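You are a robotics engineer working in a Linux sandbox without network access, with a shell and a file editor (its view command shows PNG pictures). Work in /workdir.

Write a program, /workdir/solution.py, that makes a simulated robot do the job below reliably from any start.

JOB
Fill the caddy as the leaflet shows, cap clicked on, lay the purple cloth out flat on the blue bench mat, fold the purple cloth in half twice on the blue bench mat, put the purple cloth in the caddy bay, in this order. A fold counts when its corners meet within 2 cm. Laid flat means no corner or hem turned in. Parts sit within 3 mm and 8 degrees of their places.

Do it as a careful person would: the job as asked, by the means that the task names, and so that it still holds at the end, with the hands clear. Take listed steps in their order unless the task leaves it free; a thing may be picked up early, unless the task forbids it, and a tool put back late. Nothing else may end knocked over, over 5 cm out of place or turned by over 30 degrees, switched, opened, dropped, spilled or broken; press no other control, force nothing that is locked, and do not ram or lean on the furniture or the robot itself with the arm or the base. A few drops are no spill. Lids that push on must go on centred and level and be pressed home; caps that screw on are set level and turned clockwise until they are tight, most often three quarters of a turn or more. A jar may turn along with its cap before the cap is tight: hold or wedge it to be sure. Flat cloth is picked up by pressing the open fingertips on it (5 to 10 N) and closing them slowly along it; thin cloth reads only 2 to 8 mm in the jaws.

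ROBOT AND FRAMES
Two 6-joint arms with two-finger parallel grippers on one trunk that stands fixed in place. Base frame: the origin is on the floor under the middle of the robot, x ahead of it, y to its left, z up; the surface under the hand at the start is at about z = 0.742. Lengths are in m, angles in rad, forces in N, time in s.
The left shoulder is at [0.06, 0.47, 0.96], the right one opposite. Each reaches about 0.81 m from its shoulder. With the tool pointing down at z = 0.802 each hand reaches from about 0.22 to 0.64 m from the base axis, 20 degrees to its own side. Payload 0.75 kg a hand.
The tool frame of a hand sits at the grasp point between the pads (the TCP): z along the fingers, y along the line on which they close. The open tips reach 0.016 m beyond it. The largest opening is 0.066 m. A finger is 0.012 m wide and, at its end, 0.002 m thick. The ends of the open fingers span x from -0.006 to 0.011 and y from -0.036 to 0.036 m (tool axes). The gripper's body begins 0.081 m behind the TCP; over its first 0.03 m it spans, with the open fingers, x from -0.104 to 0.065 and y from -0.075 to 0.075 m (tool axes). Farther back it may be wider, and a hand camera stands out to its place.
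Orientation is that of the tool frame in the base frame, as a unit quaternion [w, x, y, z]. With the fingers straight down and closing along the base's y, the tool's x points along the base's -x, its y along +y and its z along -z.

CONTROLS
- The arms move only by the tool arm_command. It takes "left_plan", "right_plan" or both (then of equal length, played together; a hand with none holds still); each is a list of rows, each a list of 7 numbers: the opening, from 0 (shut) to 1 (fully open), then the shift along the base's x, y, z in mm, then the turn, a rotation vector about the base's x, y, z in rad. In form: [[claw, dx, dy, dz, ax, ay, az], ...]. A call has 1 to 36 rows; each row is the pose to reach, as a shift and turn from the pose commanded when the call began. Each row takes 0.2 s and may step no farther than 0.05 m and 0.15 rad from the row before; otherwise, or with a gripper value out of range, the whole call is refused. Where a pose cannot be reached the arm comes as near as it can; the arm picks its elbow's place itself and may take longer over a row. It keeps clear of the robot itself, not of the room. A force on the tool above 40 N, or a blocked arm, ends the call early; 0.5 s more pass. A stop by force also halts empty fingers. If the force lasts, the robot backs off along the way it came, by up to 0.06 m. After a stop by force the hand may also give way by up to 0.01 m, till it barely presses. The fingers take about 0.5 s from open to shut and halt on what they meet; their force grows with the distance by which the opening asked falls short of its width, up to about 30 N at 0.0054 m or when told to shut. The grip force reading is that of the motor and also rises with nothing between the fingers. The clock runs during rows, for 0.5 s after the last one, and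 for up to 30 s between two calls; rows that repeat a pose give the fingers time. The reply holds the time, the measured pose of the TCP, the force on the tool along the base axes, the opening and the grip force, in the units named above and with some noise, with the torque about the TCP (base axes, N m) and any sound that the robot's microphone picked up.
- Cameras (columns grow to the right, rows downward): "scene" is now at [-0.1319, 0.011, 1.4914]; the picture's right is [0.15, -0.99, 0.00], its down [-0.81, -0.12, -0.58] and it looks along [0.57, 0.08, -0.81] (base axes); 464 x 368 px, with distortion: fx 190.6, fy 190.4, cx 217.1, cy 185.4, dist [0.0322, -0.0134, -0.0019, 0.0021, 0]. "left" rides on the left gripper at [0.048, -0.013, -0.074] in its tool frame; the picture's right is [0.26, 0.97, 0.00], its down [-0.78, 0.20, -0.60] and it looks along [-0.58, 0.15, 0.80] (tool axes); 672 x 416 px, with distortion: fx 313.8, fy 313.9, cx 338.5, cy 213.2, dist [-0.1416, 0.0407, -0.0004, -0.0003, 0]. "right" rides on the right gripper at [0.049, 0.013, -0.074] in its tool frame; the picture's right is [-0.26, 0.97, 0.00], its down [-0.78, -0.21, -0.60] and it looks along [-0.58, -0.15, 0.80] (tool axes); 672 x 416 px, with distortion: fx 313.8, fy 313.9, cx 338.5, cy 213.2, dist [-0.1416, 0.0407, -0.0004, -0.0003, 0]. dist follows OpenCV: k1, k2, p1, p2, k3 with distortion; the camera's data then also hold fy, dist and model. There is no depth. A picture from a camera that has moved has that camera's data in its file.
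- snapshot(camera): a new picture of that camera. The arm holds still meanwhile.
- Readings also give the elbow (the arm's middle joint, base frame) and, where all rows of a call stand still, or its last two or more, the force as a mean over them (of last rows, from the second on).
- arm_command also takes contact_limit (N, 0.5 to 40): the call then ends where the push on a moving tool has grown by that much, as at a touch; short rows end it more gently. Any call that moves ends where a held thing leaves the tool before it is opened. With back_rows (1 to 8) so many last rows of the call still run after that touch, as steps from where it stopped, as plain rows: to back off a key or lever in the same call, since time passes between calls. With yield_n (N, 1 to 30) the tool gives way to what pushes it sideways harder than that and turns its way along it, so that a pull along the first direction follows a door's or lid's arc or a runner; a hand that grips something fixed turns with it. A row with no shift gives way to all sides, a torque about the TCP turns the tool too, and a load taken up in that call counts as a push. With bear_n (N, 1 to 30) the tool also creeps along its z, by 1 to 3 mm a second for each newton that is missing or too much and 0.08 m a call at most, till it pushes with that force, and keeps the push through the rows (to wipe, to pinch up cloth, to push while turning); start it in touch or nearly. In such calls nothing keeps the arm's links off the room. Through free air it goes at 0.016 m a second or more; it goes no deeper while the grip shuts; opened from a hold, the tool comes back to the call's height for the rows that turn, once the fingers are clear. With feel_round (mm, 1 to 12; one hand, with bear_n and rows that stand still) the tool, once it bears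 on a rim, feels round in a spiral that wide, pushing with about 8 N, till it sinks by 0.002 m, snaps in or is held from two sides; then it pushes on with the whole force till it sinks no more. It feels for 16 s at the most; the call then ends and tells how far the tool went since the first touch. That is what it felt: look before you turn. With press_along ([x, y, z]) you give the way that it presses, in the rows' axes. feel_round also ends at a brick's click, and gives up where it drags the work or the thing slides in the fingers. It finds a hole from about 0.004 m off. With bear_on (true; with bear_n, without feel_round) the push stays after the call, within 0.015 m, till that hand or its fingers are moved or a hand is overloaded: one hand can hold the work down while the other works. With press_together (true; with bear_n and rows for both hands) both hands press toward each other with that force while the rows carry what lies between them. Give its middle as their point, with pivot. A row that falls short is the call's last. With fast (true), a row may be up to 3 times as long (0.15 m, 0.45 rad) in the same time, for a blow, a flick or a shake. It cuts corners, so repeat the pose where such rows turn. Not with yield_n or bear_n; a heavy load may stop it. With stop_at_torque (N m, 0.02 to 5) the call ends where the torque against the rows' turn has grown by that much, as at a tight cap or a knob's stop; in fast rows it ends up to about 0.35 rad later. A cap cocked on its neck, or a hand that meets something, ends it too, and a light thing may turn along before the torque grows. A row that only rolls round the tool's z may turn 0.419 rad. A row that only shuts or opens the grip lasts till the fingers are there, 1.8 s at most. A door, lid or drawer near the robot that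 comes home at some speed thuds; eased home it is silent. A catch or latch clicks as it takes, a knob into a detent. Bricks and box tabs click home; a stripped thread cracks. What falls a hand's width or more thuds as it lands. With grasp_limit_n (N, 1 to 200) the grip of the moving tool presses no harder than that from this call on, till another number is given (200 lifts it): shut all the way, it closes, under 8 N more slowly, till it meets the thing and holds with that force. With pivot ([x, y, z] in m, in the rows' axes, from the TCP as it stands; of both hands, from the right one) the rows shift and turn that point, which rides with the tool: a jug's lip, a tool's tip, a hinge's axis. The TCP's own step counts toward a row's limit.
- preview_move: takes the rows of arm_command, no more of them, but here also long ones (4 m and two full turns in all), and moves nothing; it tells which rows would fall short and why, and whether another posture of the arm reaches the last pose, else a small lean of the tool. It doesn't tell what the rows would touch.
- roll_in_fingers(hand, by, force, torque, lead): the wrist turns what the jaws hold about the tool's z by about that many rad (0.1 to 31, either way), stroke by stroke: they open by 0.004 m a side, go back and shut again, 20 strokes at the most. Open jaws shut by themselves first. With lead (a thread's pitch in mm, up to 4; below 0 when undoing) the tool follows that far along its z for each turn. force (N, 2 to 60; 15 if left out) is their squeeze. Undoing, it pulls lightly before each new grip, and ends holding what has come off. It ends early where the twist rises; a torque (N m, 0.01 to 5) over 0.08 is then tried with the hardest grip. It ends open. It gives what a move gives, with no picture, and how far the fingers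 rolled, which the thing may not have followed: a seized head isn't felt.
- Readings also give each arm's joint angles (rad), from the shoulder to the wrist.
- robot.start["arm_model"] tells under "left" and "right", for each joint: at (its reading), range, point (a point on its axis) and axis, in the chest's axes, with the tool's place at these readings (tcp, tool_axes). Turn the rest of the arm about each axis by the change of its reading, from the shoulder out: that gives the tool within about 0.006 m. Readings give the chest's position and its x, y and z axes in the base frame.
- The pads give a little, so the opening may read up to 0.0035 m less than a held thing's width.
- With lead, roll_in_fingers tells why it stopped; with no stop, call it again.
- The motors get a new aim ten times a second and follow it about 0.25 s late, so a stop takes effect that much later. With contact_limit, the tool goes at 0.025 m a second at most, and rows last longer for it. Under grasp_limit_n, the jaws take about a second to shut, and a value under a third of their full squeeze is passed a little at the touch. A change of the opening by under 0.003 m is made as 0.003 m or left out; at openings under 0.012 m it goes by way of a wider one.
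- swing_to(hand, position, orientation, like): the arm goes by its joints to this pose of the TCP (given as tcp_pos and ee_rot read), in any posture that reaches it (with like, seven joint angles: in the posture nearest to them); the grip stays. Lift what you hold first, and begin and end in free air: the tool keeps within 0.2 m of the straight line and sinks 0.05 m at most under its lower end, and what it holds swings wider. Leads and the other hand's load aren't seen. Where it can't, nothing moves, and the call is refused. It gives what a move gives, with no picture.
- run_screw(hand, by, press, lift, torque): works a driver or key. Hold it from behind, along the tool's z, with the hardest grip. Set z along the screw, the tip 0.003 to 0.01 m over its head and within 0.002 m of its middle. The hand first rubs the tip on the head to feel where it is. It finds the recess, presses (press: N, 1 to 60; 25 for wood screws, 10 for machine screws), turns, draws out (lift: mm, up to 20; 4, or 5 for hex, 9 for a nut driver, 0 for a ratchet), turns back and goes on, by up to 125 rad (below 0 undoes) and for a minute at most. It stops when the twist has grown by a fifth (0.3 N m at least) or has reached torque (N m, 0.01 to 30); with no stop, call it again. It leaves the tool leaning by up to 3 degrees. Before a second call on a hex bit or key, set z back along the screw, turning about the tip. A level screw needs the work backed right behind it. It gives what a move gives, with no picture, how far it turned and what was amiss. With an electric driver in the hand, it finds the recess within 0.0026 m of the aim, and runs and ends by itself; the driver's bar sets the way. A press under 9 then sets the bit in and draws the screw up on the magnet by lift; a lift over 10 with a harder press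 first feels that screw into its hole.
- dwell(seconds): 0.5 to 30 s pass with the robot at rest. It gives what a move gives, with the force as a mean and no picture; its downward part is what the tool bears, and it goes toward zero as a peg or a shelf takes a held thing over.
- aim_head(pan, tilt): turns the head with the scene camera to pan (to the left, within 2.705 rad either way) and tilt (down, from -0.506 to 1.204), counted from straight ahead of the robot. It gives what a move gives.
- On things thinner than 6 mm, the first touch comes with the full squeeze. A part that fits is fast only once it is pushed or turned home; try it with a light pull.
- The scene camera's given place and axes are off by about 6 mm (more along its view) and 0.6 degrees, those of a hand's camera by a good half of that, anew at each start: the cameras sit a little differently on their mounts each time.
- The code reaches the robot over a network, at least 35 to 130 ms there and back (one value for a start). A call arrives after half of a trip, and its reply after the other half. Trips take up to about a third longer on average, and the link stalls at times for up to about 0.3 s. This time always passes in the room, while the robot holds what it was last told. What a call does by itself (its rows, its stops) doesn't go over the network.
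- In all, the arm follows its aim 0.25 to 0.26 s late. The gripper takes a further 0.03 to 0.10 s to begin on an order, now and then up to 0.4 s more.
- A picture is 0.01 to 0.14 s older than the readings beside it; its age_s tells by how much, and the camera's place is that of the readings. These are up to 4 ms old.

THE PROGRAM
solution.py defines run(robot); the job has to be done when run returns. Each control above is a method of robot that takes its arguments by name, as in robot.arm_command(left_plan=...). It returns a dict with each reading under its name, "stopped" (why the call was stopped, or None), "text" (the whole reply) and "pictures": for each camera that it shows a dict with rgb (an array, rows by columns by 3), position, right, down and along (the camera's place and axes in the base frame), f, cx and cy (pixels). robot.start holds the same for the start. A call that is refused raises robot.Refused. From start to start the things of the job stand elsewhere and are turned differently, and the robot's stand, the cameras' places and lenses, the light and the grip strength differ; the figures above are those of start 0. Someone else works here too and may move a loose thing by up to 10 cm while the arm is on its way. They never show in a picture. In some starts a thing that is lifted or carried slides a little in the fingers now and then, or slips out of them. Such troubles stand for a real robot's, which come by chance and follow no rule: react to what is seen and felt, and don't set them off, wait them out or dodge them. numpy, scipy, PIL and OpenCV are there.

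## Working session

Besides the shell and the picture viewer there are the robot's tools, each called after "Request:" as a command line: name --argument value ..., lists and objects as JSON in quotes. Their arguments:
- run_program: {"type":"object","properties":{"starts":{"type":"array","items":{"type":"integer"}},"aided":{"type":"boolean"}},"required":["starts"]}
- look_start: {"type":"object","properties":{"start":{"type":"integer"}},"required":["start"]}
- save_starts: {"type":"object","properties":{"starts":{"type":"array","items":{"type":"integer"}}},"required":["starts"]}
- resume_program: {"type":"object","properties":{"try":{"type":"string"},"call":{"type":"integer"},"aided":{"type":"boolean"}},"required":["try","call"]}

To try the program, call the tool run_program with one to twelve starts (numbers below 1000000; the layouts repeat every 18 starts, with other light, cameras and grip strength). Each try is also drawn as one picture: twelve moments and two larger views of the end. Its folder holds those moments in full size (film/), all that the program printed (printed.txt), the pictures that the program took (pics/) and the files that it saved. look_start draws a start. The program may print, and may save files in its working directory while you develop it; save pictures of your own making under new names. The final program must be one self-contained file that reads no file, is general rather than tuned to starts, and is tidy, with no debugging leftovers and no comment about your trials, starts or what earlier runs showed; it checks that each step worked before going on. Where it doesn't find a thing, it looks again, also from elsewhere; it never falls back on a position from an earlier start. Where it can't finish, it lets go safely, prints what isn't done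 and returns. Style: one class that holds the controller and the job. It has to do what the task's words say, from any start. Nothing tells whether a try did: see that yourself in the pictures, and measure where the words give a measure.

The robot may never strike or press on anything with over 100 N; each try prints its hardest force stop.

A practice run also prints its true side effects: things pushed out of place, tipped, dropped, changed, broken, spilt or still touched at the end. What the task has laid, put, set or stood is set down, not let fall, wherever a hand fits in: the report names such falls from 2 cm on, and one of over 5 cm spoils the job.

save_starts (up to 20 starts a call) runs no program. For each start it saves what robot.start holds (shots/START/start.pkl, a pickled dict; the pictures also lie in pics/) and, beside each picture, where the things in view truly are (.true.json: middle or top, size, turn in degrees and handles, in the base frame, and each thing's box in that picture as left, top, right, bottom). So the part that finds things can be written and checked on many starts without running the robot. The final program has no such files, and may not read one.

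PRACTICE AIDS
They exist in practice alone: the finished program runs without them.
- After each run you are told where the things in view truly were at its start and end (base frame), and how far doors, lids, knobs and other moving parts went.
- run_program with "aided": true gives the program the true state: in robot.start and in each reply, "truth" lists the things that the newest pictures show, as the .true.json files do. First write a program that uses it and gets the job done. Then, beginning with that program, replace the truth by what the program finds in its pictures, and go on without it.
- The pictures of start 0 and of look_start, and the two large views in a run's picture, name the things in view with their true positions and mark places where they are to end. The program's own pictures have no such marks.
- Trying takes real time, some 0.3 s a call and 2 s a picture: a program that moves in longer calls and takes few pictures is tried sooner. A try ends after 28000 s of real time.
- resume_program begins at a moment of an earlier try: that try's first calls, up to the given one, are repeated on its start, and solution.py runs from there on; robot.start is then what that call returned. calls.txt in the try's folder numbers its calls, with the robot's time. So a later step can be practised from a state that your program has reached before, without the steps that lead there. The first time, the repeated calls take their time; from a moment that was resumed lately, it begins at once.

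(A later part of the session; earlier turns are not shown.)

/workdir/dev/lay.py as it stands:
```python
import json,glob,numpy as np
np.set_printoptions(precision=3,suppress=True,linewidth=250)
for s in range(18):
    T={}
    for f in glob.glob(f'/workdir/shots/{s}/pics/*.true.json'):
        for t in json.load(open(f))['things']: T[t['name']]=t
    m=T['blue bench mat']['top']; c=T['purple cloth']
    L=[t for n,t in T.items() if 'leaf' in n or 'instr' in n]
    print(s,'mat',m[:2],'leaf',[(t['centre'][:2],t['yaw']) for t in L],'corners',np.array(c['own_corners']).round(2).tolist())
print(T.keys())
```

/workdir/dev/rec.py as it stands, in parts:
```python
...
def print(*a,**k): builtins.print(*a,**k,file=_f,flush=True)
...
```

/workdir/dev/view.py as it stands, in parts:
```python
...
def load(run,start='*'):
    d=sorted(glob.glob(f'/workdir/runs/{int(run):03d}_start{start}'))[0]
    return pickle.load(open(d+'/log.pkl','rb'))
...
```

```bash
cd /workdir; cat src/40_robot.py
```

```text
class CaddyJob:
    """The controller of both arms, and the job."""

    # ------------------------------------------------------------ state and readings

    def __init__(self, robot):
        self.robot = robot
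        self.reading = robot.start
        self.arms = {side: self.make_arm(side) for side in SIDES}
        self.slots = {"left": slice(0, 15), "right": slice(15, 30), "mat": slice(30, 33), "caddy": slice(33, 36)}
        self.belief = np.zeros(36)
        self.doubt = None
        self.leaflet = None
        self.parts, self.seated = {}, []
        self.held = None

    def make_arm(self, side):
        start = self.robot.start
        model, chest = start["arm_model"][side], np.array(start["chest position"])
        arm = SimpleNamespace(
            home=np.array(model["at"])[JOINTS], points=np.array(model["point"])[JOINTS] + chest,
            axes=unit(np.array(model["axis"])[JOINTS]), limits=np.array(model["range"])[JOINTS],
            home_pose=frame(model["tcp"] + chest, Rotation.from_matrix(np.transpose(model["tool_axes"])).as_matrix()),
            grip=1.0)
        arm.angles, arm.command = arm.home.copy(), arm.home.copy()
        arm.given_mount = arm.mount = np.linalg.inv(arm.home_pose) @ self.camera_pose(start["pictures"][side])
        return arm

    @staticmethod
    def camera_pose(picture):
        axes = np.c_[picture["right"], picture["down"], picture["along"]]
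        return frame(picture["position"], Rotation.from_matrix(axes).as_matrix())

    def take_reading(self, reply):
        self.reading = reply
        for side, arm in self.arms.items():
            angles = np.array(reply[side + "_joint angles"])[JOINTS]
            pose, jacobian = chain(arm, angles)
            arm.angles = angles + np.linalg.pinv(jacobian[:3]) @ (reply[side + "_tcp_pos"] - pose[:3, 3])

    def tool(self, side):
        """Where the tool truly is."""
        return bent_chain(self.arms[side], self.arms[side].angles, self.belief[self.slots[side]])[0]

    def gap(self, side):
        return self.reading[side + "_finger_gap"]

    def landmark(self, name):
        return flat_frame(self.belief[self.slots[name]])

    # ------------------------------------------------------------ motion

    def angles_for(self, side, pose, guess=None):
        arm = self.arms[side]
        return joint_angles(arm, pose, arm.angles if guess is None else guess, self.belief[self.slots[side]])

    def send(self, commands, grips=None, **options):
        """Play joint commands as rows; False if the arm stopped or fell short."""
        rows = {side: np.array([self.arms[side].command, *path]) for side, path in commands.items()}
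        strides = np.max([[np.linalg.norm(difference(*(chain(self.arms[side], end)[0] for end in ends)).reshape(2, 3),
                                          axis=1) / (0.046, 0.135) for ends in zip(path, path[1:])]
                          for side, path in rows.items()], (0, 2))
        times = np.concatenate([np.linspace(row, row + 1, int(stride) + 2)[1:] for row, stride in enumerate(strides)])
        for first in range(0, len(times), 36):
            plans = {}
            for side, path in rows.items():
                arm, plan = self.arms[side], plans.setdefault(side + "_plan", [])
                origin = chain(arm, arm.command)[0]
                openings = np.broadcast_to((grips or {}).get(side, arm.grip), len(strides))
                for time in times[first:first + 36]:
                    arm.command = np.array([np.interp(time, range(len(path)), joint) for joint in path.T])
                    arm.grip = float(openings[int(np.ceil(time)) - 1])
                    change = difference(origin, chain(arm, arm.command)[0])
                    plan.append([arm.grip, *(change[:3] * 1000).tolist(), *change[3:].tolist()])
            self.take_reading(self.robot.arm_command(**plans, **options))
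            if self.reading["stopped"] or "short" in self.reading["text"]:
                for side in commands:
                    self.arms[side].command = self.arms[side].angles.copy()
                return False
        return True

    def move(self, paths, step=0.04, grips=None, free=True, **options):
        """Take the tools through true poses, leading each joint by its friction's dead band."""
        paths = {side: [self.tool(side), *path] for side, path in paths.items()}
        changes = {side: np.array([difference(*ends) for ends in zip(path, path[1:])]) for side, path in paths.items()}
        lengths = np.max([np.linalg.norm(change.reshape(-1, 2, 3), axis=2) / (step, 0.12)
                          for change in changes.values()], (0, 2))
        times = np.concatenate([np.linspace(leg, leg + 1, int(length) + 2)[1:] for leg, length in enumerate(lengths)])
        last = times[-1] - (times[-2] if len(times) > 1 else 0.0)
        times = np.r_[times[:-1], times[-1] - last * np.array([0.4, 0.12, 0.0])]
        commands, leads = {}, {}
        for side, path in paths.items():
            arm, commands[side] = self.arms[side], []
            angles = anchor = arm.angles
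            lead = np.clip(arm.command - angles, -DEAD_BAND, DEAD_BAND)
            for time in times:
                leg = int(np.ceil(time)) - 1
                angles = self.angles_for(side, nudge(path[leg], changes[side][leg] * (time - leg)), angles)[0]
                moved = np.abs(angles - anchor) > 0.001
                lead, anchor = np.where(moved, np.sign(angles - anchor) * DEAD_BAND, lead), np.where(moved, angles, anchor)
                commands[side].append(angles + lead)
            leads[side] = lead
        done = self.send(commands, grips, **options)
        for side in paths if done and free else ():
            self.arms[side].command = self.arms[side].angles + leads[side]
        return done

    def go(self, side, *poses, grip=None, **options):
        return self.move({side: poses}, grips=None if grip is None else {side: grip}, **options)

    def set_grip(self, side, grip, **options):
        return self.send({side: [self.arms[side].command]}, {side: grip}, **options)

    def trim(self, side, point, goal):
        """Bring a point that rides with the tool over a goal, by the waist and the wrist, whose friction is least."""
        arm, joints = self.arms[side], [0, 4]
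        for _ in range(5):
            spot, rates = slopes(lambda angles: carry(bent_chain(arm, angles, self.belief[self.slots[side]])[0], point),
                                 arm.angles)
            if np.linalg.norm((goal - spot)[:2]) < 0.0004:
                break
            change = np.linalg.solve(rates[:2, joints], (goal - spot)[:2])
            command, before = arm.command.copy(), arm.angles
            slack = (command - before)[joints] * np.sign(change)
            command[joints] += change + np.sign(change) * np.maximum(0.6 * DEAD_BAND[joints] - slack, 0) * (np.abs(change) > 0.0007)
            self.send({side: [command]})
            moved = np.abs(arm.angles - before) > 0.0006
            arm.command = np.where(moved, arm.angles + np.sign(arm.angles - before) * DEAD_BAND, arm.command)
            print('      trim',((goal-spot)[:2]*1000).round(1),(change*1000).round(1),((arm.angles-before)*1000).round(1))

    def obstacles(self, *skipped):
        """The things on the bench, as a tree of points."""
        points = [carry(self.leaflet, leaflet_points())]
        points += [] if "caddy" in skipped else [carry(self.landmark("caddy"), caddy_points())]
        points += [carry(pose, part_points(name)) for name, pose in self.parts.items() if name not in skipped]
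        return cKDTree(np.vstack(points))

    @staticmethod
    def clearance(obstacles, points, poses, spacing=0.012):
        """How near points that ride with the tool come to the obstacles on the way through these poses."""
        way = [poses[0]]
        for start, end in zip(poses, poses[1:]):
            change = difference(start, end)
            count = int((np.linalg.norm(change[:3]) + 0.15 * np.linalg.norm(change[3:])) / spacing) + 1
            way += [nudge(start, change * (index + 1) / count) for index in range(count)]
        placed = np.vstack([carry(pose, points) for pose in way])
        return min(obstacles.query(placed, distance_upper_bound=0.03)[0].min(), placed[:, 2].min() - BENCH + 0.012, 0.03)

    def reaches(self, side, *poses):
        """Whether the arm gets to these poses without being stretched straight."""
        angles = self.arms[side].home * (0, 1, 1, 0, 0.5, 0) + np.r_[self.heading(side, poses[0][:3, 3]), np.zeros(5)]
        for pose in poses:
            angles, miss = self.angles_for(side, pose, angles)
            if miss > 0.001 or angles[2] < 0.65 or angles[4] < 0.25:
                return False
        return True

    def heading(self, side, point):
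        """The direction in which an arm points when it reaches for a point."""
        return np.arctan2(*(np.asarray(point) - self.arms[side].points[0])[1::-1])

    def travel(self, side, goal, grip=None):
        """Go to a pose by the shortest of several ways that keeps the hand and its load clear of the things."""
        start, obstacles = self.tool(side), self.obstacles(*self.held[:1] if self.held else ())
        points = hand_points(max(self.gap(side), (grip or 0) * OPENING))
        if self.held:
            points = np.vstack([points, carry(self.held[1], part_points(self.held[0]))])
        wanted = min(0.025, *(self.clearance(obstacles, points, [end]) - 0.002 for end in (start, goal)))
        best = (-np.inf, None)
        for height, retreat in ((0, 0), (0.88, 0), (0.94, 0), (0.94, 0.06), (1.0, 0.06), (1.0, 0.14), (1.1, 0.14)):
            way = [shifted(end, UP * max(height - end[2, 3], 0) - retreat * bearing(self.heading(side, end[:3, 3])))
                   for end in (start, goal) if height] + [goal]
            room = self.clearance(obstacles, points, [start, *way], 0.02)
            if room > best[0] and (not height or self.reaches(side, *way[:2])):
                best = room, way
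            if best[0] >= wanted:
                break
        print('    travel',len(best[1]),round(best[0],3),round(wanted,3))
        self.go(side, *best[1], grip=grip)

    def park(self, *sides):
        self.move({side: [tool_pose((0.3, 0.5 if side == "left" else -0.55, 1.05))] for side in sides})

    # ------------------------------------------------------------ looking

    def snapshot(self, camera):
        picture = self.robot.snapshot(camera=camera)["pictures"][camera]
        return self.make_view(camera, picture)

    def make_view(self, camera, picture):
        rgb = cv2.GaussianBlur(picture["rgb"].astype(np.float32), (0, 0), 0.7)
        view = SimpleNamespace(camera=camera, rgb=rgb, maps=colour_maps(rgb), pose=self.camera_pose(picture),
                               focal=np.array([picture["f"], picture.get("fy", picture["f"])]),
                               centre=np.array([picture["cx"], picture["cy"]]),
                               distortion=picture.get("dist", np.zeros(5)), clear=np.ones(rgb.shape[:2], np.float32))
        if camera in SIDES:
            view.angles, view.gap = self.arms[camera].angles, self.gap(camera)
        return view

    def fit_mount(self, side, views):
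        """Find how the camera sits on its hand from the outline of the open fingers."""
        arm, edges = self.arms[side], finger_edges(views[0].gap)
        brightest = SimpleNamespace(**vars(views[0]))
        brightest.rgb = np.max([view.rgb for view in views], 0)
        brightest.maps = colour_maps(brightest.rgb)

        def mount(change):
            return arm.given_mount @ nudge(np.eye(4), change)
        fit = fit_edges(brightest, lambda change: outline_pixels(brightest, edges, np.eye(4), mount(change)),
                        edges.colours, np.diag([0.003, 0.003, 0.007, 0.005, 0.005, 0.005]) ** 2, 0.5)
        arm.mount = mount(fit.found)
        return fit

    def register(self, view):
        """Correct a hand picture's pose, and the belief about arm, mat and caddy, by the edges it shows."""
        side, arm = view.camera, self.arms[view.camera]
        view.clear = view.past_fingers = finger_mask(view, arm.mount, view.gap, 4)
        view.pose = bent_chain(arm, view.angles, self.belief[self.slots[side]])[0] @ arm.mount
        if self.held:
            view.clear = hide(view, carry(self.tool(side) @ self.held[1], part_points(self.held[0])), 8).clear

        def tool_at(errors):
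            return bent_chain(arm, view.angles, errors)[0]
        errors = self.belief[self.slots[side]]
        tool = tool_at(errors)
        link = np.zeros((12, 36))
        link[:6, self.slots[side]] = slopes(lambda values: difference(tool, tool_at(values)), errors)[1]
        link[6:, 30:] = np.eye(6)
        spread = link @ self.doubt @ link.T + np.diag(np.r_[POSE_NOISE, np.zeros(6)] ** 2)
        mat = mat_edges()
        caddy = caddy_edges(carry(np.linalg.inv(self.landmark("caddy")) @ tool, arm.mount[:3, 3]))

        def place(change):
            camera, places = nudge(tool, change[:6]) @ arm.mount, self.belief[30:] + change[6:]
            return np.concatenate([outline_pixels(view, mat, flat_frame(places[:3]), camera),
                                   outline_pixels(view, caddy, flat_frame(places[3:]), camera)], 1)
        fit = fit_edges(view, place, np.r_[mat.colours, caddy.colours], spread)
        gain = self.doubt @ link.T @ np.linalg.inv(spread)
        self.belief = self.belief + gain @ fit.found
        self.doubt = self.doubt - gain @ (spread - fit.spread) @ gain.T
        view.tool = nudge(tool, fit.found[:6])
        view.pose, view.clear = view.tool @ arm.mount, view.past_fingers
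        return fit

    def look(self, side):
        view = self.snapshot(side)
        fit = self.register(view)
        print('    look',(fit.found*1000).round(1),int(fit.heed.sum()),fit.in_view.sum())
        return view

    @staticmethod
    def find_landmark(view, name):
        """Where the mat, the caddy or the leaflet stands in the head's picture, and how well it fits there."""
        if name == "mat":
            half, reach, height = MAT_HALF, 12, 0.0
            patches = [(-half, half, {"mat": 3, "light": -1})]
        elif name == "caddy":
            (x, y), reach, height = CADDY_HALF, 40, RIM_HEIGHT
            patches = [((-x, -y), (FOAM_NEAR, y), {"light": 1, "mat": -2}),
                       ((FOAM_NEAR, -y), (x, y), {"dark": 2, "light": -1, "mat": -2}),
                       ((-x - 0.02, -y - 0.02), (x + 0.02, y + 0.02), {"mat": 1})]
        else:
            y, reach, height = LEAFLET_HALF, 28, 0.0
            patches = [((0, -y), (0.1, y), {"light": 1, "mat": -3}), ((-0.04, -y), (0, y), {"mat": 2}),
                       ((0, -y - 0.04), (0.06, y + 0.04), {"mat": 1})]
        place = best_placement(view, patches, np.radians(np.arange(-reach, reach + 1, 4)), BENCH + height)
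        eye = carry(np.linalg.inv(flat_frame(place)), view.pose[:3, 3])
        edges = {"mat": mat_edges(), "caddy": caddy_edges(eye), "leaflet": leaflet_edges()}[name]
        fit = fit_edges(view, lambda change: outline_pixels(view, edges, flat_frame(place + change)),
                        edges.colours, np.diag([0.012, 0.012, 0.03]) ** 2)
        return place + fit.found, fit.heed.mean()

    def forget_errors(self):
        """Doubt the arms and the landmarks as much as before the first hand picture."""
        self.doubt = np.diag(np.r_[ARM_ERRORS, ARM_ERRORS, [0.004, 0.004, 0.015] * 2] ** 2)
        for axis in (30, 31):
            self.doubt[np.ix_([axis, axis + 3], [axis, axis + 3])] += 0.010 ** 2
        self.doubt[30, 30] += 0.008 ** 2

    def survey(self):
        """Find the bench's things and learn how the right arm truly stands."""
        self.park(*SIDES)
        scene = self.snapshot("scene")
        caddy, leaflet = self.find_landmark(scene, "caddy")[0], self.find_landmark(scene, "leaflet")[0]
        self.leaflet = flat_frame(leaflet)
        bare = hide(hide(scene, carry(self.leaflet, leaflet_points())), carry(flat_frame(caddy), caddy_points()))
        self.belief[30:] = np.r_[self.find_landmark(bare, "mat")[0], caddy]
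        views = []
        for pose in self.lookouts():
            self.travel("right", pose)
            views.append(self.snapshot("right"))
        self.fit_mount("right", views)
        for _ in range(2):
            self.forget_errors()
            for view in views:
                self.register(view)
        self.leaflet = self.landmark("caddy") @ np.linalg.inv(flat_frame(caddy)) @ self.leaflet
        self.find_parts(views, PROFILES)

    def lookouts(self):
        """Poses from which the right hand sees the caddy and the mat around it."""
        x, y = self.belief[33:35]
        return [tool_pose((x + ahead, y + aside, height), heading, lean) for ahead, aside, height, heading, lean in
                ((-0.02, -0.10, 1.0, 0.7, 0.05), (0.06, -0.07, 1.0, 0.0, 0.45), (0.0, 0.03, 0.96, -0.4, -0.1),
                 (0.03, 0.13, 1.0, 0.2, 0.4), (0.0, 0.18, 1.0, 0.6, 0.05))]
```

```bash
cd /workdir; cat src/50_parts.py; cat dev/e5.py; cat dev/off.py; cat dev/view.py
```

```text
    # ------------------------------------------------------------ the caddy's parts

    def free_feet(self):
        """The places on the mat where a part can be."""
        feet = carry(self.landmark("mat"), lattice((*-MAT_HALF, 0), (2 * MAT_HALF[0], 0, 0), (0, 2 * MAT_HALF[1], 0), spacing=0.003))
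        on_caddy = np.abs(carry(np.linalg.inv(self.landmark("caddy")), feet)[:, :2]) < CADDY_HALF + 0.005
        on_leaflet = np.abs(carry(np.linalg.inv(self.leaflet), feet)[:, :2] - (LEAFLET_FOOT / 2, 0)) < (LEAFLET_FOOT / 2, LEAFLET_HALF)
        return feet[~on_caddy.all(1) & ~on_leaflet.all(1)]

    def find_parts(self, views, names):
        """Note where the pictures show these parts; returns the names of those found."""
        feet, found = self.free_feet(), []
        for name in [name for name in self.parts if name not in names] + [name for name in PROFILES if name in names]:
            if name in names:
                _, heights, colours = profile_of(name)
                key = next((colour for colour in colours if colour != "light"), "light")
                hints = sum(sample(view.maps[key] * view.clear, project(view, feet + UP * share * heights[-1]))
                            for view in views for share in (0.05, 0.3, 0.6, 0.9))
                likely = feet[hints > 0.5]
                scores = part_likeness(views, name, likely, np.tile(UP, (len(likely), 1)))
                print('    find',name,scores.max(initial=0).round(2),likely[scores.argmax()] if len(likely) else None)
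                if scores.max(initial=0) < 0.55:
                    continue
                self.parts[name] = frame(likely[scores.argmax()])
                found.append(name)
            views = [hide(view, carry(self.parts[name], part_points(name))) for view in views]
        return found

    def seat(self, name):
        """Where a part belongs."""
        if name == "cap":
            return self.parts["bottle"] @ frame(UP * CAP_SEAT)
        return self.landmark("caddy") @ frame((*SOCKETS[name][:2], FLOOR_HEIGHT))

    def plan_grasp(self, name):
        """The handiest grasp of a standing part that leaves the hand room, and the opening for it."""
        radii, heights, _ = profile_of(name)
        gap = 2 * np.interp(GRIP_HEIGHTS[name], heights, radii) + 0.026
        obstacles, points, point = self.obstacles(name), hand_points(gap), carry(self.parts[name], UP * GRIP_HEIGHTS[name])
        options = [(abs(lean - 0.15) + 0.5 * abs(swing), swing, lean)
                   for swing in np.arange(-1.5, 1.6, 0.25) for lean in np.arange(0.0, 1.0, 0.15)]
        best = (0.003, None)
        for _, swing, lean in sorted(options):
            grasp = tool_pose(point, self.heading("right", point) + swing, lean)
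            way = [grasp @ frame(-UP * STAND_OFF), grasp, shifted(grasp, UP * 0.045)]
            room = self.clearance(obstacles, points, way)
            if room > best[0] and self.reaches("right", *way):
                best = room + 0.001, grasp
                if room > 0.011:
                    break
        if best[1] is None:
            raise Trouble(f"no room to grasp the {name}")
        print('    grasp',name,round(best[0],3),round(swing,2),round(lean,2))
        return best[1], gap / OPENING

    def sight(self, name, view):
        """Correct a standing part's place by a near picture; False if it is not where it was."""
        fit = fit_part(view, name, self.parts[name], (0.005, 0.005, 0.001, 0.004, 0.004))
        likeness = part_likeness([view], name, fit.pose[None, :3, 3], fit.pose[None, :3, 2])[0]
        print('    sight',name,(fit.found*1000).round(1),round(fit.support,2),round(likeness,2))
        if fit.support < 0.3 or likeness < 0.4:
            return False
        self.parts[name] = frame((self.tool(view.camera) @ np.linalg.inv(view.tool) @ fit.pose)[:3, 3])
        return True

    def search(self, name):
        """Look over the mat again for a part."""
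        views = []
        self.parts.pop(name, None)
        for pose in self.lookouts():
            self.travel("right", pose, grip=1.0)
            views.append(self.look("right"))
        self.find_parts(views, [part for part in PROFILES if part not in self.seated])
        if name not in self.parts:
            raise Trouble(f"the {name} is not to be seen")

    def pick(self, name):
        """Take a standing part and lift it off the mat."""
        for _ in range(6):
            if name not in self.parts:
                self.search(name)
            grasp, opening = self.plan_grasp(name)
            planned = self.parts[name][:3, 3]
            self.travel("right", grasp @ frame(-UP * STAND_OFF), grip=opening)
            view = self.look("right")
            if not self.sight(name, view):
                if not self.find_parts([view], [name]):
                    self.search(name)
                continue
            shift = self.parts[name][:3, 3] - planned
            if np.linalg.norm(shift) > 0.012:
                continue
            grasp = shifted(grasp, shift)
            self.go("right", grasp @ frame(-UP * STAND_OFF * 0.7), grasp, step=0.015)
            if self.sight(name, self.look("right")):
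                self.trim("right", np.zeros(3), self.parts[name][:3, 3])
                self.set_grip("right", 0.0)
                if self.gap("right") > opening * OPENING - 0.032:
                    self.held = name, np.linalg.inv(self.tool("right")) @ self.parts[name]
                    self.go("right", shifted(self.tool("right"), UP * 0.045), step=0.015)
                    return
                self.set_grip("right", opening)
            self.go("right", self.tool("right") @ frame(-UP * STAND_OFF), step=0.02)
        raise Trouble(f"could not take the {name}")

    def sight_held(self, view):
        """Correct how the held part sits in the fingers."""
        name, in_hand = self.held
        across = carry(frame(axes=in_hand[:3, :3].T), (0, 1, 0))
        in_hand = in_hand @ frame(axes=turn(UP * np.arctan2(-across[0], across[1]))) @ frame(UP * 0)
        fit = fit_part(view, name, view.tool @ in_hand, (0.003, 0.001, 0.003, 0.015, 0.04))
        print('    held',name,(fit.found*1000).round(1),round(fit.support,2),fit.in_view.sum())
        self.held = name, np.linalg.inv(view.tool) @ fit.pose

    def pose_to_hold(self, foot, heading):
        """The tool's pose, at a heading, that holds the part upright with its foot at a point."""
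        in_hand = self.held[1]
        up = in_hand[:3, 2]
        across = unit(np.array([0, 1, 0]) - up[1] * up)
        return frame(foot, turn(UP * heading)) @ np.linalg.inv(frame(in_hand[:3, 3], np.c_[np.cross(across, up), across, up]))

    def plan_fitting(self, name, seat, lift):
        """The heading at which the hand has most room to put the held part on its seat."""
        obstacles, points = self.obstacles(name, "bottle" if name == "cap" else name), hand_points(self.gap("right") + 0.012)
        natural, best = self.heading("right", seat), (-np.inf, None)
        for swing in sorted(np.arange(-1.5, 1.6, 0.25), key=abs):
            way = [self.pose_to_hold(seat + UP * height, natural + swing) for height in (lift + 0.02, 0)]
            room = self.clearance(obstacles, points, way)
            if room > best[0] and self.reaches("right", *way):
                best = room + 0.001, natural + swing
                if room > 0.011:
                    break
        if best[1] is None:
            raise Trouble(f"the place of the {name} is out of reach")
        print('    fitting',name,round(best[0],3),round(swing,2))
        return best[1]

    def foot(self):
        """Where the held part's foot is."""
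        return (self.tool("right") @ self.held[1])[:3, 3]

    def aim(self, name):
        """Look at the held part and its seat; returns the seat's point as the arm's readings place it."""
        view = self.look("right")
        self.sight_held(view)
        if name == "cap":
            self.sight("bottle", hide(view, carry(view.tool @ self.held[1], part_points("cap")), 4))
            return self.seat(name)[:3, 3]
        return (self.tool("right") @ np.linalg.inv(view.tool) @ self.seat(name))[:3, 3]

    def fit_in(self, name):
        """Put the held part into its socket, or the cap onto the bottle."""
        seat = self.seat(name)[:3, 3]
        mouth = 0.0125 if name == "cap" else FOAM_HEIGHT - FLOOR_HEIGHT
        heading = self.plan_fitting(name, seat, mouth)
        self.travel("right", self.pose_to_hold(seat + UP * (mouth + 0.035), heading))
        for height in (0.016, 0.004):
            seat = self.aim(name)
            self.go("right", self.pose_to_hold(seat + UP * (mouth + height), heading), step=0.008)
            print('    off',((self.foot()-seat-UP*mouth)*1000).round(1))
        seat = self.aim(name)
        self.trim("right", self.held[1][:3, 3], seat)
        print('    trimmed',((self.foot()-seat-UP*mouth)*1000).round(1))
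        self.go("right", shifted(self.tool("right"), (seat + UP * (mouth - 0.008) - self.foot()) * UP), step=0.004, free=False)
        print('    entered',((self.foot()-seat-UP*mouth)*1000).round(1))
        if self.foot()[2] > seat[2] + mouth - 0.003:
            self.send({"right": [self.arms["right"].command] * 2}, bear_n=8, feel_round=4, press_along=[0, 0, -1])
            print('    felt',((self.foot()-seat-UP*mouth)*1000).round(1))
        self.go("right", shifted(self.tool("right"), seat - UP * 0.004 - self.foot()), step=0.008, free=False)
        print('    down',((self.foot()-seat)*1000).round(1))
        if name == "cap":
            self.send({"right": [self.arms["right"].command] * 10}, bear_n=20, press_along=[0, 0, -1])
            print('    pressed',((self.foot()-seat)*1000).round(1))
            self.go("right", self.tool("right"), free=False)
        self.aim(name)
        self.parts[name], self.held = frame(self.foot()), None
        self.seated.append(name)
        self.set_grip("right", (self.gap("right") + 0.014) / OPENING)
        self.go("right", shifted(self.tool("right"), UP * 0.07), step=0.02)
        self.sight(name, self.look("right"))
def main(r):
    job=CaddyJob(r); r.job=job
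    job.survey(); print((job.belief*1000).round(1))
    for n in ('bottle','cap','tube','brush'):
        print(n); job.pick(n); job.fit_in(n)
    job.travel('right',job.lookouts()[0]); job.look('right')
import sys,glob,pickle,json,time; sys.path.insert(0,'/workdir/dev')
from view import load,sheet,rgb as getrgb
exec(''.join(open(f).read() for f in sorted(glob.glob('/workdir/src/*.py'))))
np.set_printoptions(precision=4,suppress=True,linewidth=200)
def views_of(job,log):
    for k,(n,kw,r) in enumerate(log):
        if 'left_tcp_pos' in r: job.take_reading(r)
        if n=='snapshot':
            for c,p in r['pictures'].items():
                p=dict(p,rgb=getrgb(p)); v=job.make_view(c,p); v.k=k; v.truth=r.get('truth'); v.raw=p['rgb']; yield v
def draw(v,fit=None,scale=1):
    im=cv2.resize(v.raw[...,::-1].copy(),None,fx=scale,fy=scale,interpolation=cv2.INTER_CUBIC)
    if fit is not None:
        for u,h,iv in zip(fit.pixels,fit.heed,fit.in_view):
            if iv: cv2.circle(im,tuple(((u+0.5)*scale-0.5).round().astype(int).tolist()),1,(0,255,0) if h>0.4 else (0,0,255),-1)
    return im
TN={'bottle':'screen cleaner bottle','cap':'spray cap','tube':'swab tube','brush':'dust brush'}
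def truth_of(log):
    T={}
    for n,kw,r in log[::-1]:
        for t in r.get('truth') or []: T[t['name']]=t
    return T
import sys,pickle,cv2,numpy as np,glob
def load(run,start='*'):
    d=sorted(glob.glob(f'/workdir/runs/{int(run):03d}_start{start}'))[0]
    return pickle.load(open(d+'/log.pkl','rb'))
def rgb(p):
    a=p['rgb']
    if isinstance(a,bytes): a=cv2.imdecode(np.frombuffer(a,np.uint8),1)[:,:,::-1].copy()
    return a
def sheet(ims,cols,out,w=None):
    H=max(i.shape[0] for i in ims);W=max(i.shape[1] for i in ims)
    rows=(len(ims)+cols-1)//cols
    S=np.zeros((rows*H,cols*W,3),np.uint8)
    for k,i in enumerate(ims):
        S[k//cols*H:k//cols*H+i.shape[0],k%cols*W:k%cols*W+i.shape[1]]=i
    if w: S=cv2.resize(S,None,fx=w/S.shape[1],fy=w/S.shape[1],interpolation=cv2.INTER_AREA if w<S.shape[1] else cv2.INTER_CUBIC)
    cv2.imwrite(out,S)
if __name__=='__main__':
    log=load(*sys.argv[1].split(':')); sel=sys.argv[2] if len(sys.argv)>2 else 'all'
    cols=int(sys.argv[3]) if len(sys.argv)>3 else 4
    w=int(sys.argv[4]) if len(sys.argv)>4 else 1800
    ims=[]
    for k,(n,kw,r) in enumerate(log):
        if k==0: continue
        for c,p in r.get('pictures',{}).items():
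            ok=sel=='all' or sel==c
            for part in sel.split(','):
                if part[0].isdigit():
                    a=part.split('-'); ok|=int(a[0])<=k<=int(a[-1])
            if not ok: continue
            im=rgb(p)[:,:,::-1].copy()
            if c!='scene': im=cv2.rotate(im,cv2.ROTATE_180)
            else: im=cv2.resize(im[20:260,40:428],(672,416),interpolation=cv2.INTER_CUBIC)
            cv2.putText(im,f'{k} {c}',(5,25),0,0.9,(0,255,255),2)
            ims.append(im)
    sheet(ims,cols,'/workdir/pics/a.png',w)
```

```bash
cd /workdir; python3 dev/lay.py 2>&1 | head -60; python3 - <<'E'
import json
for s in (0,):
    t=json.load(open(f'/workdir/shots/{s}/pics/000_scene.true.json'))
    for x in (t if isinstance(t,list) else t.get('things',t)): print(x)
E
```

```text
0 mat [0.555, -0.1] leaf [] corners [[0.5, 0.35, 0.74], [0.42, 0.32, 0.74], [0.39, 0.19, 0.75], [0.58, 0.31, 0.74]]
1 mat [0.455, -0.15] leaf [] corners [[0.45, 0.38, 0.75], [0.41, 0.32, 0.74], [0.44, 0.2, 0.74], [0.53, 0.37, 0.74]]
2 mat [0.455, -0.15] leaf [([0.657, -0.084], -105.0)] corners [[0.43, 0.41, 0.75], [0.35, 0.38, 0.74], [0.28, 0.27, 0.74], [0.48, 0.32, 0.74]]
3 mat [0.505, -0.2] leaf [] corners [[0.4, 0.28, 0.74], [0.35, 0.21, 0.74], [0.39, 0.09, 0.75], [0.49, 0.28, 0.74]]
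4 mat [0.455, -0.15] leaf [([0.646, -0.018], -89.0)] corners [[0.42, 0.34, 0.75], [0.36, 0.26, 0.74], [0.35, 0.15, 0.74], [0.49, 0.29, 0.74]]
5 mat [0.555, -0.25] leaf [] corners [[0.46, 0.25, 0.74], [0.41, 0.18, 0.74], [0.44, 0.06, 0.74], [0.54, 0.26, 0.74]]
6 mat [0.455, -0.25] leaf [([0.649, -0.087], -100.0)] corners [[0.44, 0.35, 0.75], [0.39, 0.27, 0.74], [0.42, 0.14, 0.74], [0.52, 0.32, 0.74]]
7 mat [0.455, -0.15] leaf [([0.688, -0.062], -93.0)] corners [[0.4, 0.34, 0.74], [0.32, 0.29, 0.74], [0.3, 0.17, 0.75], [0.48, 0.29, 0.74]]
8 mat [0.455, -0.2] leaf [([0.678, -0.149], -90.0)] corners [[0.43, 0.34, 0.74], [0.38, 0.27, 0.74], [0.33, 0.16, 0.74], [0.52, 0.3, 0.74]]
9 mat [0.455, -0.15] leaf [([0.72, -0.133], -91.0)] corners [[0.41, 0.37, 0.74], [0.34, 0.3, 0.74], [0.34, 0.18, 0.74], [0.49, 0.32, 0.74]]
10 mat [0.555, -0.15] leaf [] corners [[0.51, 0.41, 0.74], [0.46, 0.35, 0.74], [0.48, 0.2, 0.74], [0.6, 0.38, 0.74]]
11 mat [0.555, -0.1] leaf [] corners [[0.55, 0.48, 0.75], [0.46, 0.47, 0.74], [0.38, 0.35, 0.74], [0.6, 0.41, 0.74]]
12 mat [0.455, -0.1] leaf [] corners [[0.42, 0.46, 0.74], [0.38, 0.39, 0.74], [0.4, 0.27, 0.76], [0.53, 0.43, 0.74]]
13 mat [0.455, -0.25] leaf [([0.637, -0.143], -96.0)] corners [[0.37, 0.21, 0.74], [0.29, 0.17, 0.74], [0.26, 0.06, 0.75], [0.45, 0.16, 0.74]]
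14 mat [0.455, -0.15] leaf [([0.581, -0.005], -87.0)] corners [[0.41, 0.31, 0.75], [0.34, 0.27, 0.74], [0.28, 0.14, 0.74], [0.49, 0.25, 0.74]]
15 mat [0.455, -0.15] leaf [] corners [[0.43, 0.39, 0.74], [0.35, 0.32, 0.74], [0.34, 0.21, 0.74], [0.51, 0.33, 0.75]]
16 mat [0.555, -0.1] leaf [([0.744, 0.037], -103.0)] corners [[0.51, 0.47, 0.75], [0.45, 0.4, 0.74], [0.45, 0.27, 0.75], [0.61, 0.42, 0.74]]
17 mat [0.505, -0.2] leaf [([0.742, -0.181], -90.0)] corners [[0.43, 0.37, 0.74], [0.36, 0.31, 0.74], [0.33, 0.2, 0.75], [0.51, 0.32, 0.74]]
dict_keys(['screen cleaner bottle', 'swab tube', 'dust brush', 'spray cap', 'purple cloth', 'blue bench mat', 'caddy bay', 'cleaning caddy', 'leaflet'])
{'name': 'screen cleaner bottle', 'centre': [0.642, -0.187, 0.791], 'size': [0.03, 0.03, 0.098], 'yaw': -162.0, 'tilt': 0, 'foot_top_z': [0.742, 0.84], 'box': [272, 142, 281, 157]}
{'name': 'swab tube', 'centre': [0.524, -0.137, 0.784], 'size': [0.024, 0.024, 0.084], 'yaw': 7.0, 'tilt': 0, 'foot_top_z': [0.742, 0.826], 'box': [263, 157, 272, 172]}
{'name': 'dust brush', 'centre': [0.622, -0.36, 0.793], 'size': [0.018, 0.018, 0.103], 'yaw': -84.0, 'tilt': 0, 'foot_top_z': [0.742, 0.845], 'box': [307, 145, 319, 162]}
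{'name': 'spray cap', 'centre': [0.526, -0.056, 0.756], 'size': [0.025, 0.025, 0.028], 'yaw': 154.0, 'tilt': 0, 'foot_top_z': [0.742, 0.77], 'box': [247, 163, 253, 170]}
{'name': 'purple cloth', 'centre': [0.463, 0.302, 0.757], 'corners': [[0.394, 0.194, 0.751], [0.451, 0.177, 0.755], [0.58, 0.312, 0.741], [0.442, 0.393, 0.753]], 'top_z': 0.8, 'own_corners': [[0.501, 0.352, 0.741], [0.418, 0.321, 0.741], [0.394, 0.194, 0.751], [0.58, 0.312, 0.741]], 'lies_open': 0.27, 'box': [159, 153, 202, 182]}
{'name': 'blue bench mat', 'top': [0.555, -0.1, 0.742], 'size': [0.68, 0.58], 'yaw': -90.0}
{'name': 'caddy bay', 'top': [0.401, -0.285, 0.746], 'size': [0.194, 0.194], 'yaw': -90.0}
{'name': 'cleaning caddy', 'centre': [0.435, -0.285, 0.757], 'size': [0.2, 0.27, 0.03], 'yaw': -90.0, 'tilt': 0, 'foot_top_z': [0.742, 0.772], 'box': [275, 161, 328, 216]}
```

View /workdir/start0/pics/000_scene.png

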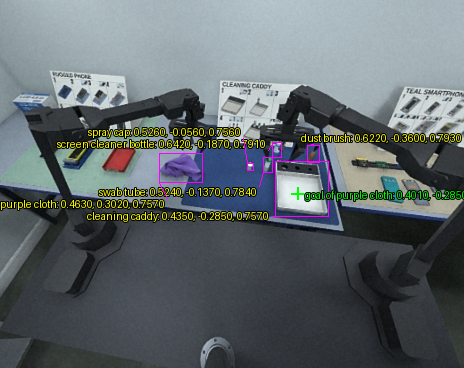

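```bash
cd /workdir; cat dev/e4.py; python3 dev/view.py 6:0 left 3 1800; cat dev/e3.py | head -60
```

```text
def main(r):
    job=CaddyJob(r); r.job=job
    T=r.truth
    def heading(side,p): return np.arctan2(p[1]-job.arms[side].points[0][1],p[0]-job.arms[side].points[0][0])
    def go(side,pose,**kw):
        job.go(side,pose,**kw); print('   err',(difference(pose,job.tool(side))*1000).round(1))
    job.move({s:[tool_pose((0.3,y,1.05))] for s,y in zip(SIDES,(0.5,-0.5))},step=0.04)
    job.snapshot('scene')
    mat=np.array(T['blue bench mat']['top'])*[1,1,0]; cad=mat+[-0.12,-0.185,0]
    job.belief[30:]=np.r_[mat,cad]
    V={'left':[],'right':[]}
    for (pr,hr,lr),(pl,hl,ll) in zip([((0.02,-0.17,1.0),0.2,0.1),((-0.03,0.0,0.96),-0.4,-0.15),((0.0,0.13,1.0),0.1,0.25),((-0.02,-0.12,1.0),0.9,0.3)],
                                     [((0.03,0.62,1.02),0.0,-0.2),((0.0,0.55,0.98),0.3,-0.1),((0.0,0.62,1.0),-0.8,0.1),(None,0,0)]):
        paths={'right':[tool_pose(cad+pr,hr,lr)]}
        if pl is not None: paths['left']=[tool_pose(cad+pl,hl,ll)]
        job.move(paths,step=0.04)
        for s in paths: print('   err',s,(difference(paths[s][0],job.tool(s))*1000).round(1)); V[s].append(job.snapshot(s))
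    go('right',tool_pose((0.3,-0.6,1.05)),step=0.04)
    for pl,hl,ll in (((0.0,0.28,1.0),-1.2,0.3),((-0.02,0.22,0.95),-0.7,0.1)):
        go('left',tool_pose(cad+pl,hl,ll),step=0.04); V['left'].append(job.snapshot('left'))
    V['left'].reverse()
    for s in SIDES: job.fit_mount(s,V[s])
    for n in range(2):
        job.forget_errors()
        for v in V['right']+V['left']: job.register(v)
    print((job.belief*1000).round(1))
    cl=np.array(T['purple cloth']['centre'])
    for d,hl,ll in (((-0.03,0,0.17),0,-0.25),((0.02,-0.05,0.13),-0.8,-0.25)):
        go('left',tool_pose(cl+d,hl,ll),step=0.04); job.register(job.snapshot('left'))
    go('left',tool_pose((0.3,0.5,1.05)),step=0.04)
    names=['screen cleaner bottle','spray cap','swab tube','dust brush']
    for n in names:
        t=T[n]; p=np.array(t['centre']); p[2]=t['foot_top_z'][1]+0.03; h=heading('right',p)
        for lean in np.arange(0.3,1.0,0.1):
            pose=tool_pose(p,h,lean); q,miss=job.angles_for('right',pose,job.arms['right'].home)
            if miss<1e-3 and q[2]>0.6: break
        pose=shifted(pose,-0.02*pose[:3,2]); high=pose.copy(); high[2,3]=0.95; high[:3,3]-=0.03*np.array([np.cos(h),np.sin(h),0])
        print(n,lean,q)
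        others=[np.linalg.norm(np.array(T[m]['centre'][:2])-pose[:2,3]) for m in names if m!=n]
        if n=='spray cap' and min(others)<0.12: pose[2,3]=0.88
        job.go('right',high,pose,step=0.04); print('   err',(difference(pose,job.tool('right'))*1000).round(1))
        job.register(job.snapshot('right')); job.go('right',high,step=0.04)
    rng=np.random.default_rng(int(abs(cl[0])*1e4))
    for n,(x,y,_) in SOCKETS.items():
        p=cad+(x-0.01,y,0.875); pose=tool_pose(p,heading('right',p)+rng.uniform(-0.3,0.3),rng.uniform(0,0.5))
        go('right',pose,step=0.04); job.register(job.snapshot('right'))
    for d in ((0.002,0,0),(0,0.002,0),(-0.001,-0.001,0),(0,0,-0.002),(0.0005,0.0005,0.0)):
        pose=shifted(pose,d); go('right',pose)
def main(c):
    h='right'
    c.go('left',[0.3,0.45,1.05],DOWN)
    c.go(h,[0.45,-0.3,0.9],ori(0.3,0.5))
    p0=c.pose(h)[0]; tot=np.zeros(3)
    def step(d,n=1,**kw):
        nonlocal tot
        tot=tot+d
        c.last=c.r.arm_command(right_plan=[[1.,*map(float,d),0.,0.,0.]]*n,**kw)
        print(d,n,'cmd',tot,'got',((c.pose(h)[0]-p0)*1000).round(1),c.last[h+'_contact_force'],c.last['clock'],c.last['stopped'])
    step([0,0,0],3); step([0,0,0],10)
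    for ax in range(3):
        e=np.eye(3)[ax]
        for d in [1]*5+[-1]*8+[3,3,-3]: step(e*d)
    for d in ([0,0,20],[0,0,-20],[20,0,0],[-20,0,0],[0,20,0],[0,-20,0],[0,0,20],[0,0,-20]): step(np.array(d)); step([0,0,0],3)
    for hand,sg in(('right',-1),('left',1)):
        c.go(hand,[0.33,sg*0.15,0.85],DOWN)
        for yaw,tilt in((0,0),(0,-0.4),(0,0.4),(-sg*1.57,0),(-sg*1.57,0.5),(-sg*0.8,0.5)):
            R=ori(yaw,tilt); p,R0=c.pose(hand); rv=R2rv(R@R0.T)
            rows=[[1.,*((np.array([x,sg*0.1,0.76])-p)*1000),*rv] for x in np.arange(0.33,0.12,-0.02)]
            r=c.r.preview_move(**{hand+'_plan':[[float(v) for v in r] for r in rows]}); print(hand,yaw,tilt,r['text'])
        c.go(hand,[0.3,sg*0.45,1.05],DOWN)
    print({k:v for k,v in r.items()})
```

View /workdir/pics/a.png

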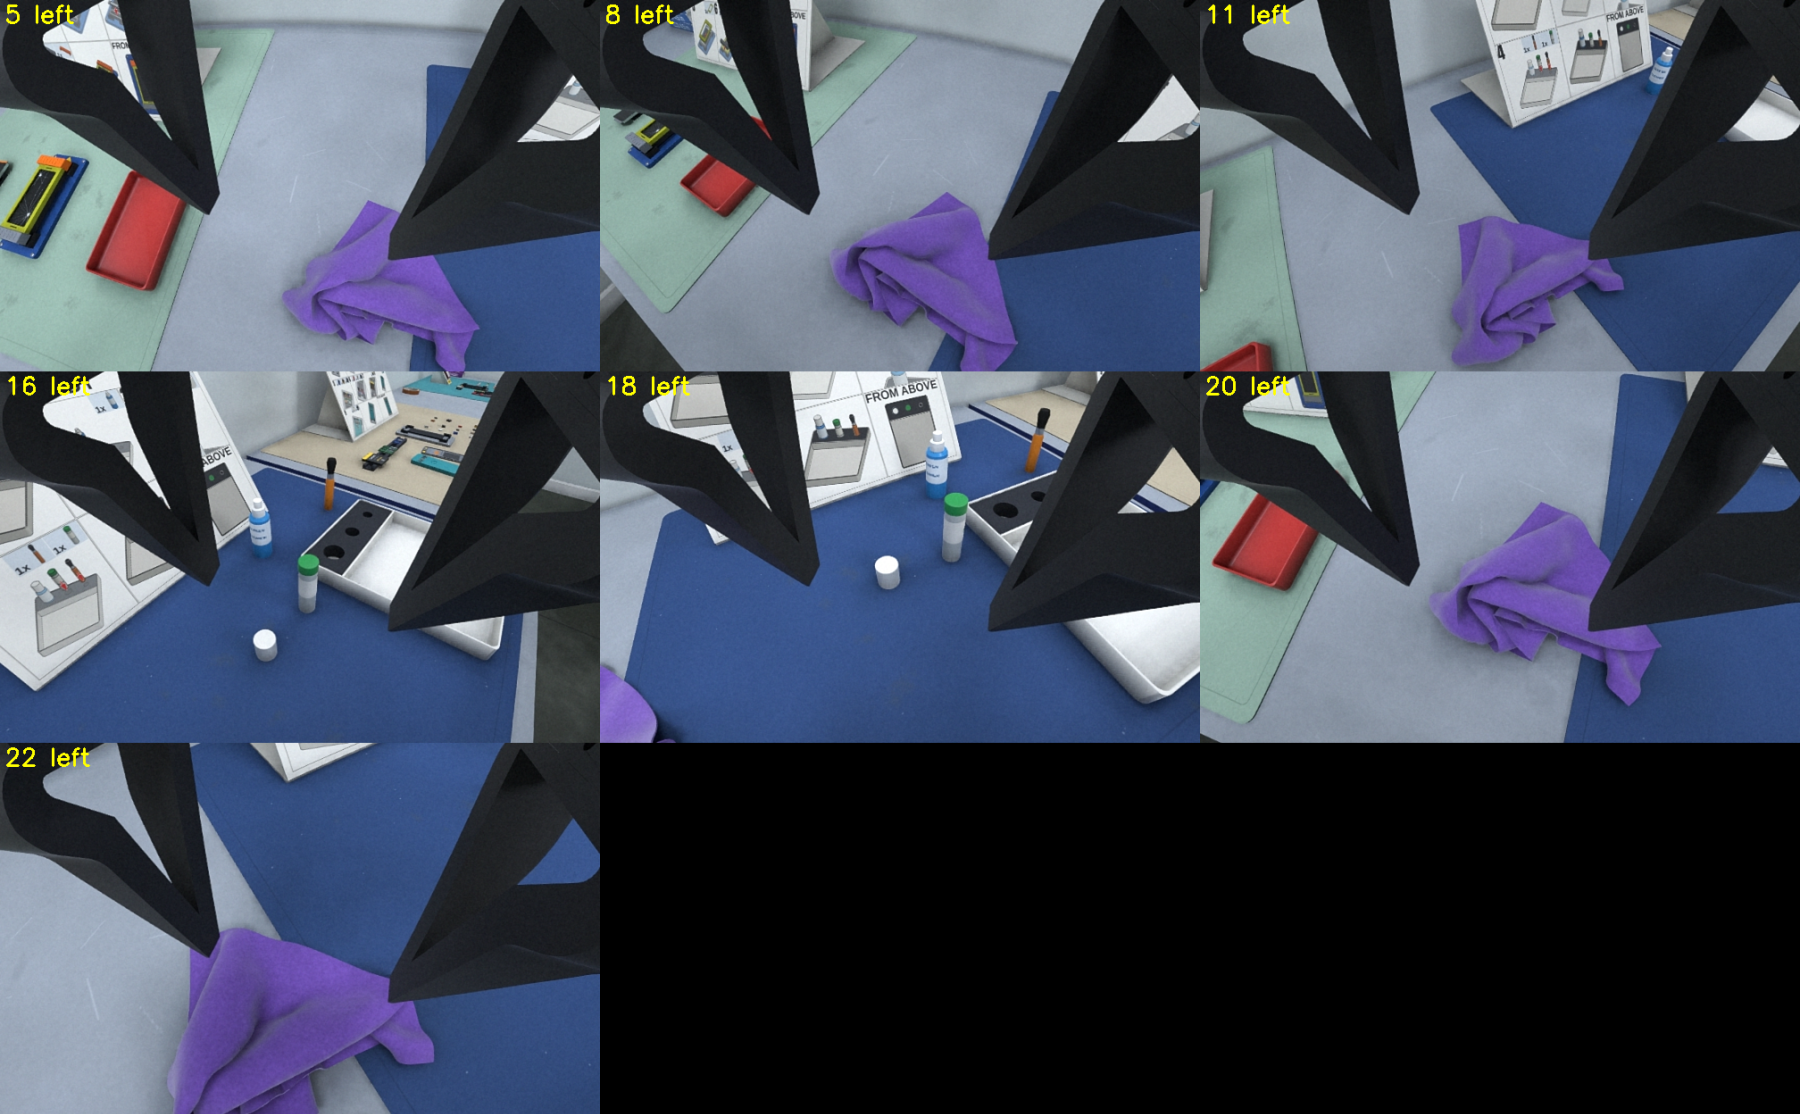

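```bash
cd /workdir; cat dev/lay.py; python3 - <<'E'
import json,glob
import numpy as np
for s in range(18):
    T={}
    for f in glob.glob(f'/workdir/shots/{s}/pics/*.true.json'):
        t=json.load(open(f))
        for x in (t.values() if isinstance(t,dict) else t): T[x['name']]=x
    m=T['blue bench mat']['top']
    print(s,m[:2],'leaf',(T['leaflet']['centre'][:2],T['leaflet']['yaw']) if 'leaflet' in T else None,[ (n[:3],T[n]['centre'][:2]) for n in ('screen cleaner bottle','spray cap','swab tube','dust brush') if n in T])
E
```

```text
import json,glob,numpy as np
np.set_printoptions(precision=3,suppress=True,linewidth=250)
for s in range(18):
    T={}
    for f in glob.glob(f'/workdir/shots/{s}/pics/*.true.json'):
        for t in json.load(open(f))['things']: T[t['name']]=t
    m=T['blue bench mat']['top']; c=T['purple cloth']
    L=[t for n,t in T.items() if 'leaf' in n or 'instr' in n]
    print(s,'mat',m[:2],'leaf',[(t['centre'][:2],t['yaw']) for t in L],'corners',np.array(c['own_corners']).round(2).tolist())
print(T.keys())Traceback (most recent call last):
  File "<stdin>", line 7, in <module>
TypeError: 'float' object is not subscriptable
```

```bash
cd /workdir; python3 - <<'E'
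import json,glob
import numpy as np
for s in range(18):
    T={}
    for f in glob.glob(f'/workdir/shots/{s}/pics/*.true.json'):
        for t in json.load(open(f))['things']: T[t['name']]=t
    m=T['blue bench mat']['top']
    print(s,m[:2],'leaf',(T['leaflet']['centre'][:2],T['leaflet']['yaw']) if 'leaflet' in T else None,[ (n[:3],T[n]['centre'][:2]) for n in ('screen cleaner bottle','spray cap','swab tube','dust brush') if n in T])
E
```

```text
0 [0.555, -0.1] leaf None [('scr', [0.642, -0.187]), ('spr', [0.526, -0.056]), ('swa', [0.524, -0.137]), ('dus', [0.622, -0.36])]
1 [0.455, -0.15] leaf None [('scr', [0.648, -0.327]), ('spr', [0.611, -0.434]), ('swa', [0.531, -0.343]), ('dus', [0.499, -0.453])]
2 [0.455, -0.15] leaf ([0.657, -0.084], -105.0) [('scr', [0.667, -0.368]), ('spr', [0.558, -0.4]), ('swa', [0.611, -0.435]), ('dus', [0.513, -0.465])]
3 [0.505, -0.2] leaf None [('scr', [0.497, -0.221]), ('spr', [0.602, -0.463]), ('swa', [0.463, -0.109]), ('dus', [0.633, -0.418])]
4 [0.455, -0.15] leaf ([0.646, -0.018], -89.0) [('scr', [0.631, -0.42]), ('spr', [0.516, -0.353]), ('swa', [0.455, -0.118]), ('dus', [0.559, -0.341])]
5 [0.555, -0.25] leaf None [('scr', [0.647, -0.424]), ('spr', [0.559, -0.263]), ('swa', [0.618, -0.549]), ('dus', [0.651, -0.476])]
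6 [0.455, -0.25] leaf ([0.649, -0.087], -100.0) [('scr', [0.472, -0.297]), ('spr', [0.565, -0.447]), ('swa', [0.611, -0.378]), ('dus', [0.638, -0.473])]
7 [0.455, -0.15] leaf ([0.688, -0.062], -93.0) [('scr', [0.524, -0.116]), ('spr', [0.564, -0.403]), ('swa', [0.557, -0.457]), ('dus', [0.55, -0.333])]
8 [0.455, -0.2] leaf ([0.678, -0.149], -90.0) [('scr', [0.514, -0.4]), ('spr', [0.544, -0.203]), ('swa', [0.541, -0.299]), ('dus', [0.579, -0.499])]
9 [0.455, -0.15] leaf ([0.72, -0.133], -91.0) [('scr', [0.522, -0.335]), ('spr', [0.471, -0.143]), ('swa', [0.415, -0.062]), ('dus', [0.638, -0.372])]
10 [0.555, -0.15] leaf None [('scr', [0.729, -0.419]), ('spr', [0.692, -0.316]), ('swa', [0.598, -0.125]), ('dus', [0.611, -0.304])]
11 [0.555, -0.1] leaf None [('scr', [0.661, -0.244]), ('spr', [0.616, -0.41]), ('swa', [0.62, -0.195]), ('dus', [0.663, -0.35])]
12 [0.455, -0.1] leaf None [('scr', [0.5, -0.089]), ('spr', [0.559, -0.374]), ('swa', [0.445, -0.139]), ('dus', [0.618, -0.312])]
13 [0.455, -0.25] leaf ([0.637, -0.143], -96.0) [('scr', [0.531, -0.405]), ('swa', [0.381, -0.279]), ('dus', [0.522, -0.5])]
14 [0.455, -0.15] leaf ([0.581, -0.005], -87.0) [('scr', [0.588, -0.456]), ('spr', [0.539, -0.289]), ('swa', [0.4, -0.165]), ('dus', [0.623, -0.32])]
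15 [0.455, -0.15] leaf None [('scr', [0.437, -0.096]), ('spr', [0.594, -0.363]), ('swa', [0.617, -0.427]), ('dus', [0.613, -0.305])]
16 [0.555, -0.1] leaf ([0.744, 0.037], -103.0) [('scr', [0.549, -0.109]), ('spr', [0.627, -0.242]), ('swa', [0.661, -0.3]), ('dus', [0.616, -0.318])]
17 [0.505, -0.2] leaf ([0.742, -0.181], -90.0) [('scr', [0.605, -0.136]), ('spr', [0.606, -0.421]), ('swa', [0.602, -0.365]), ('dus', [0.673, -0.45])]
```

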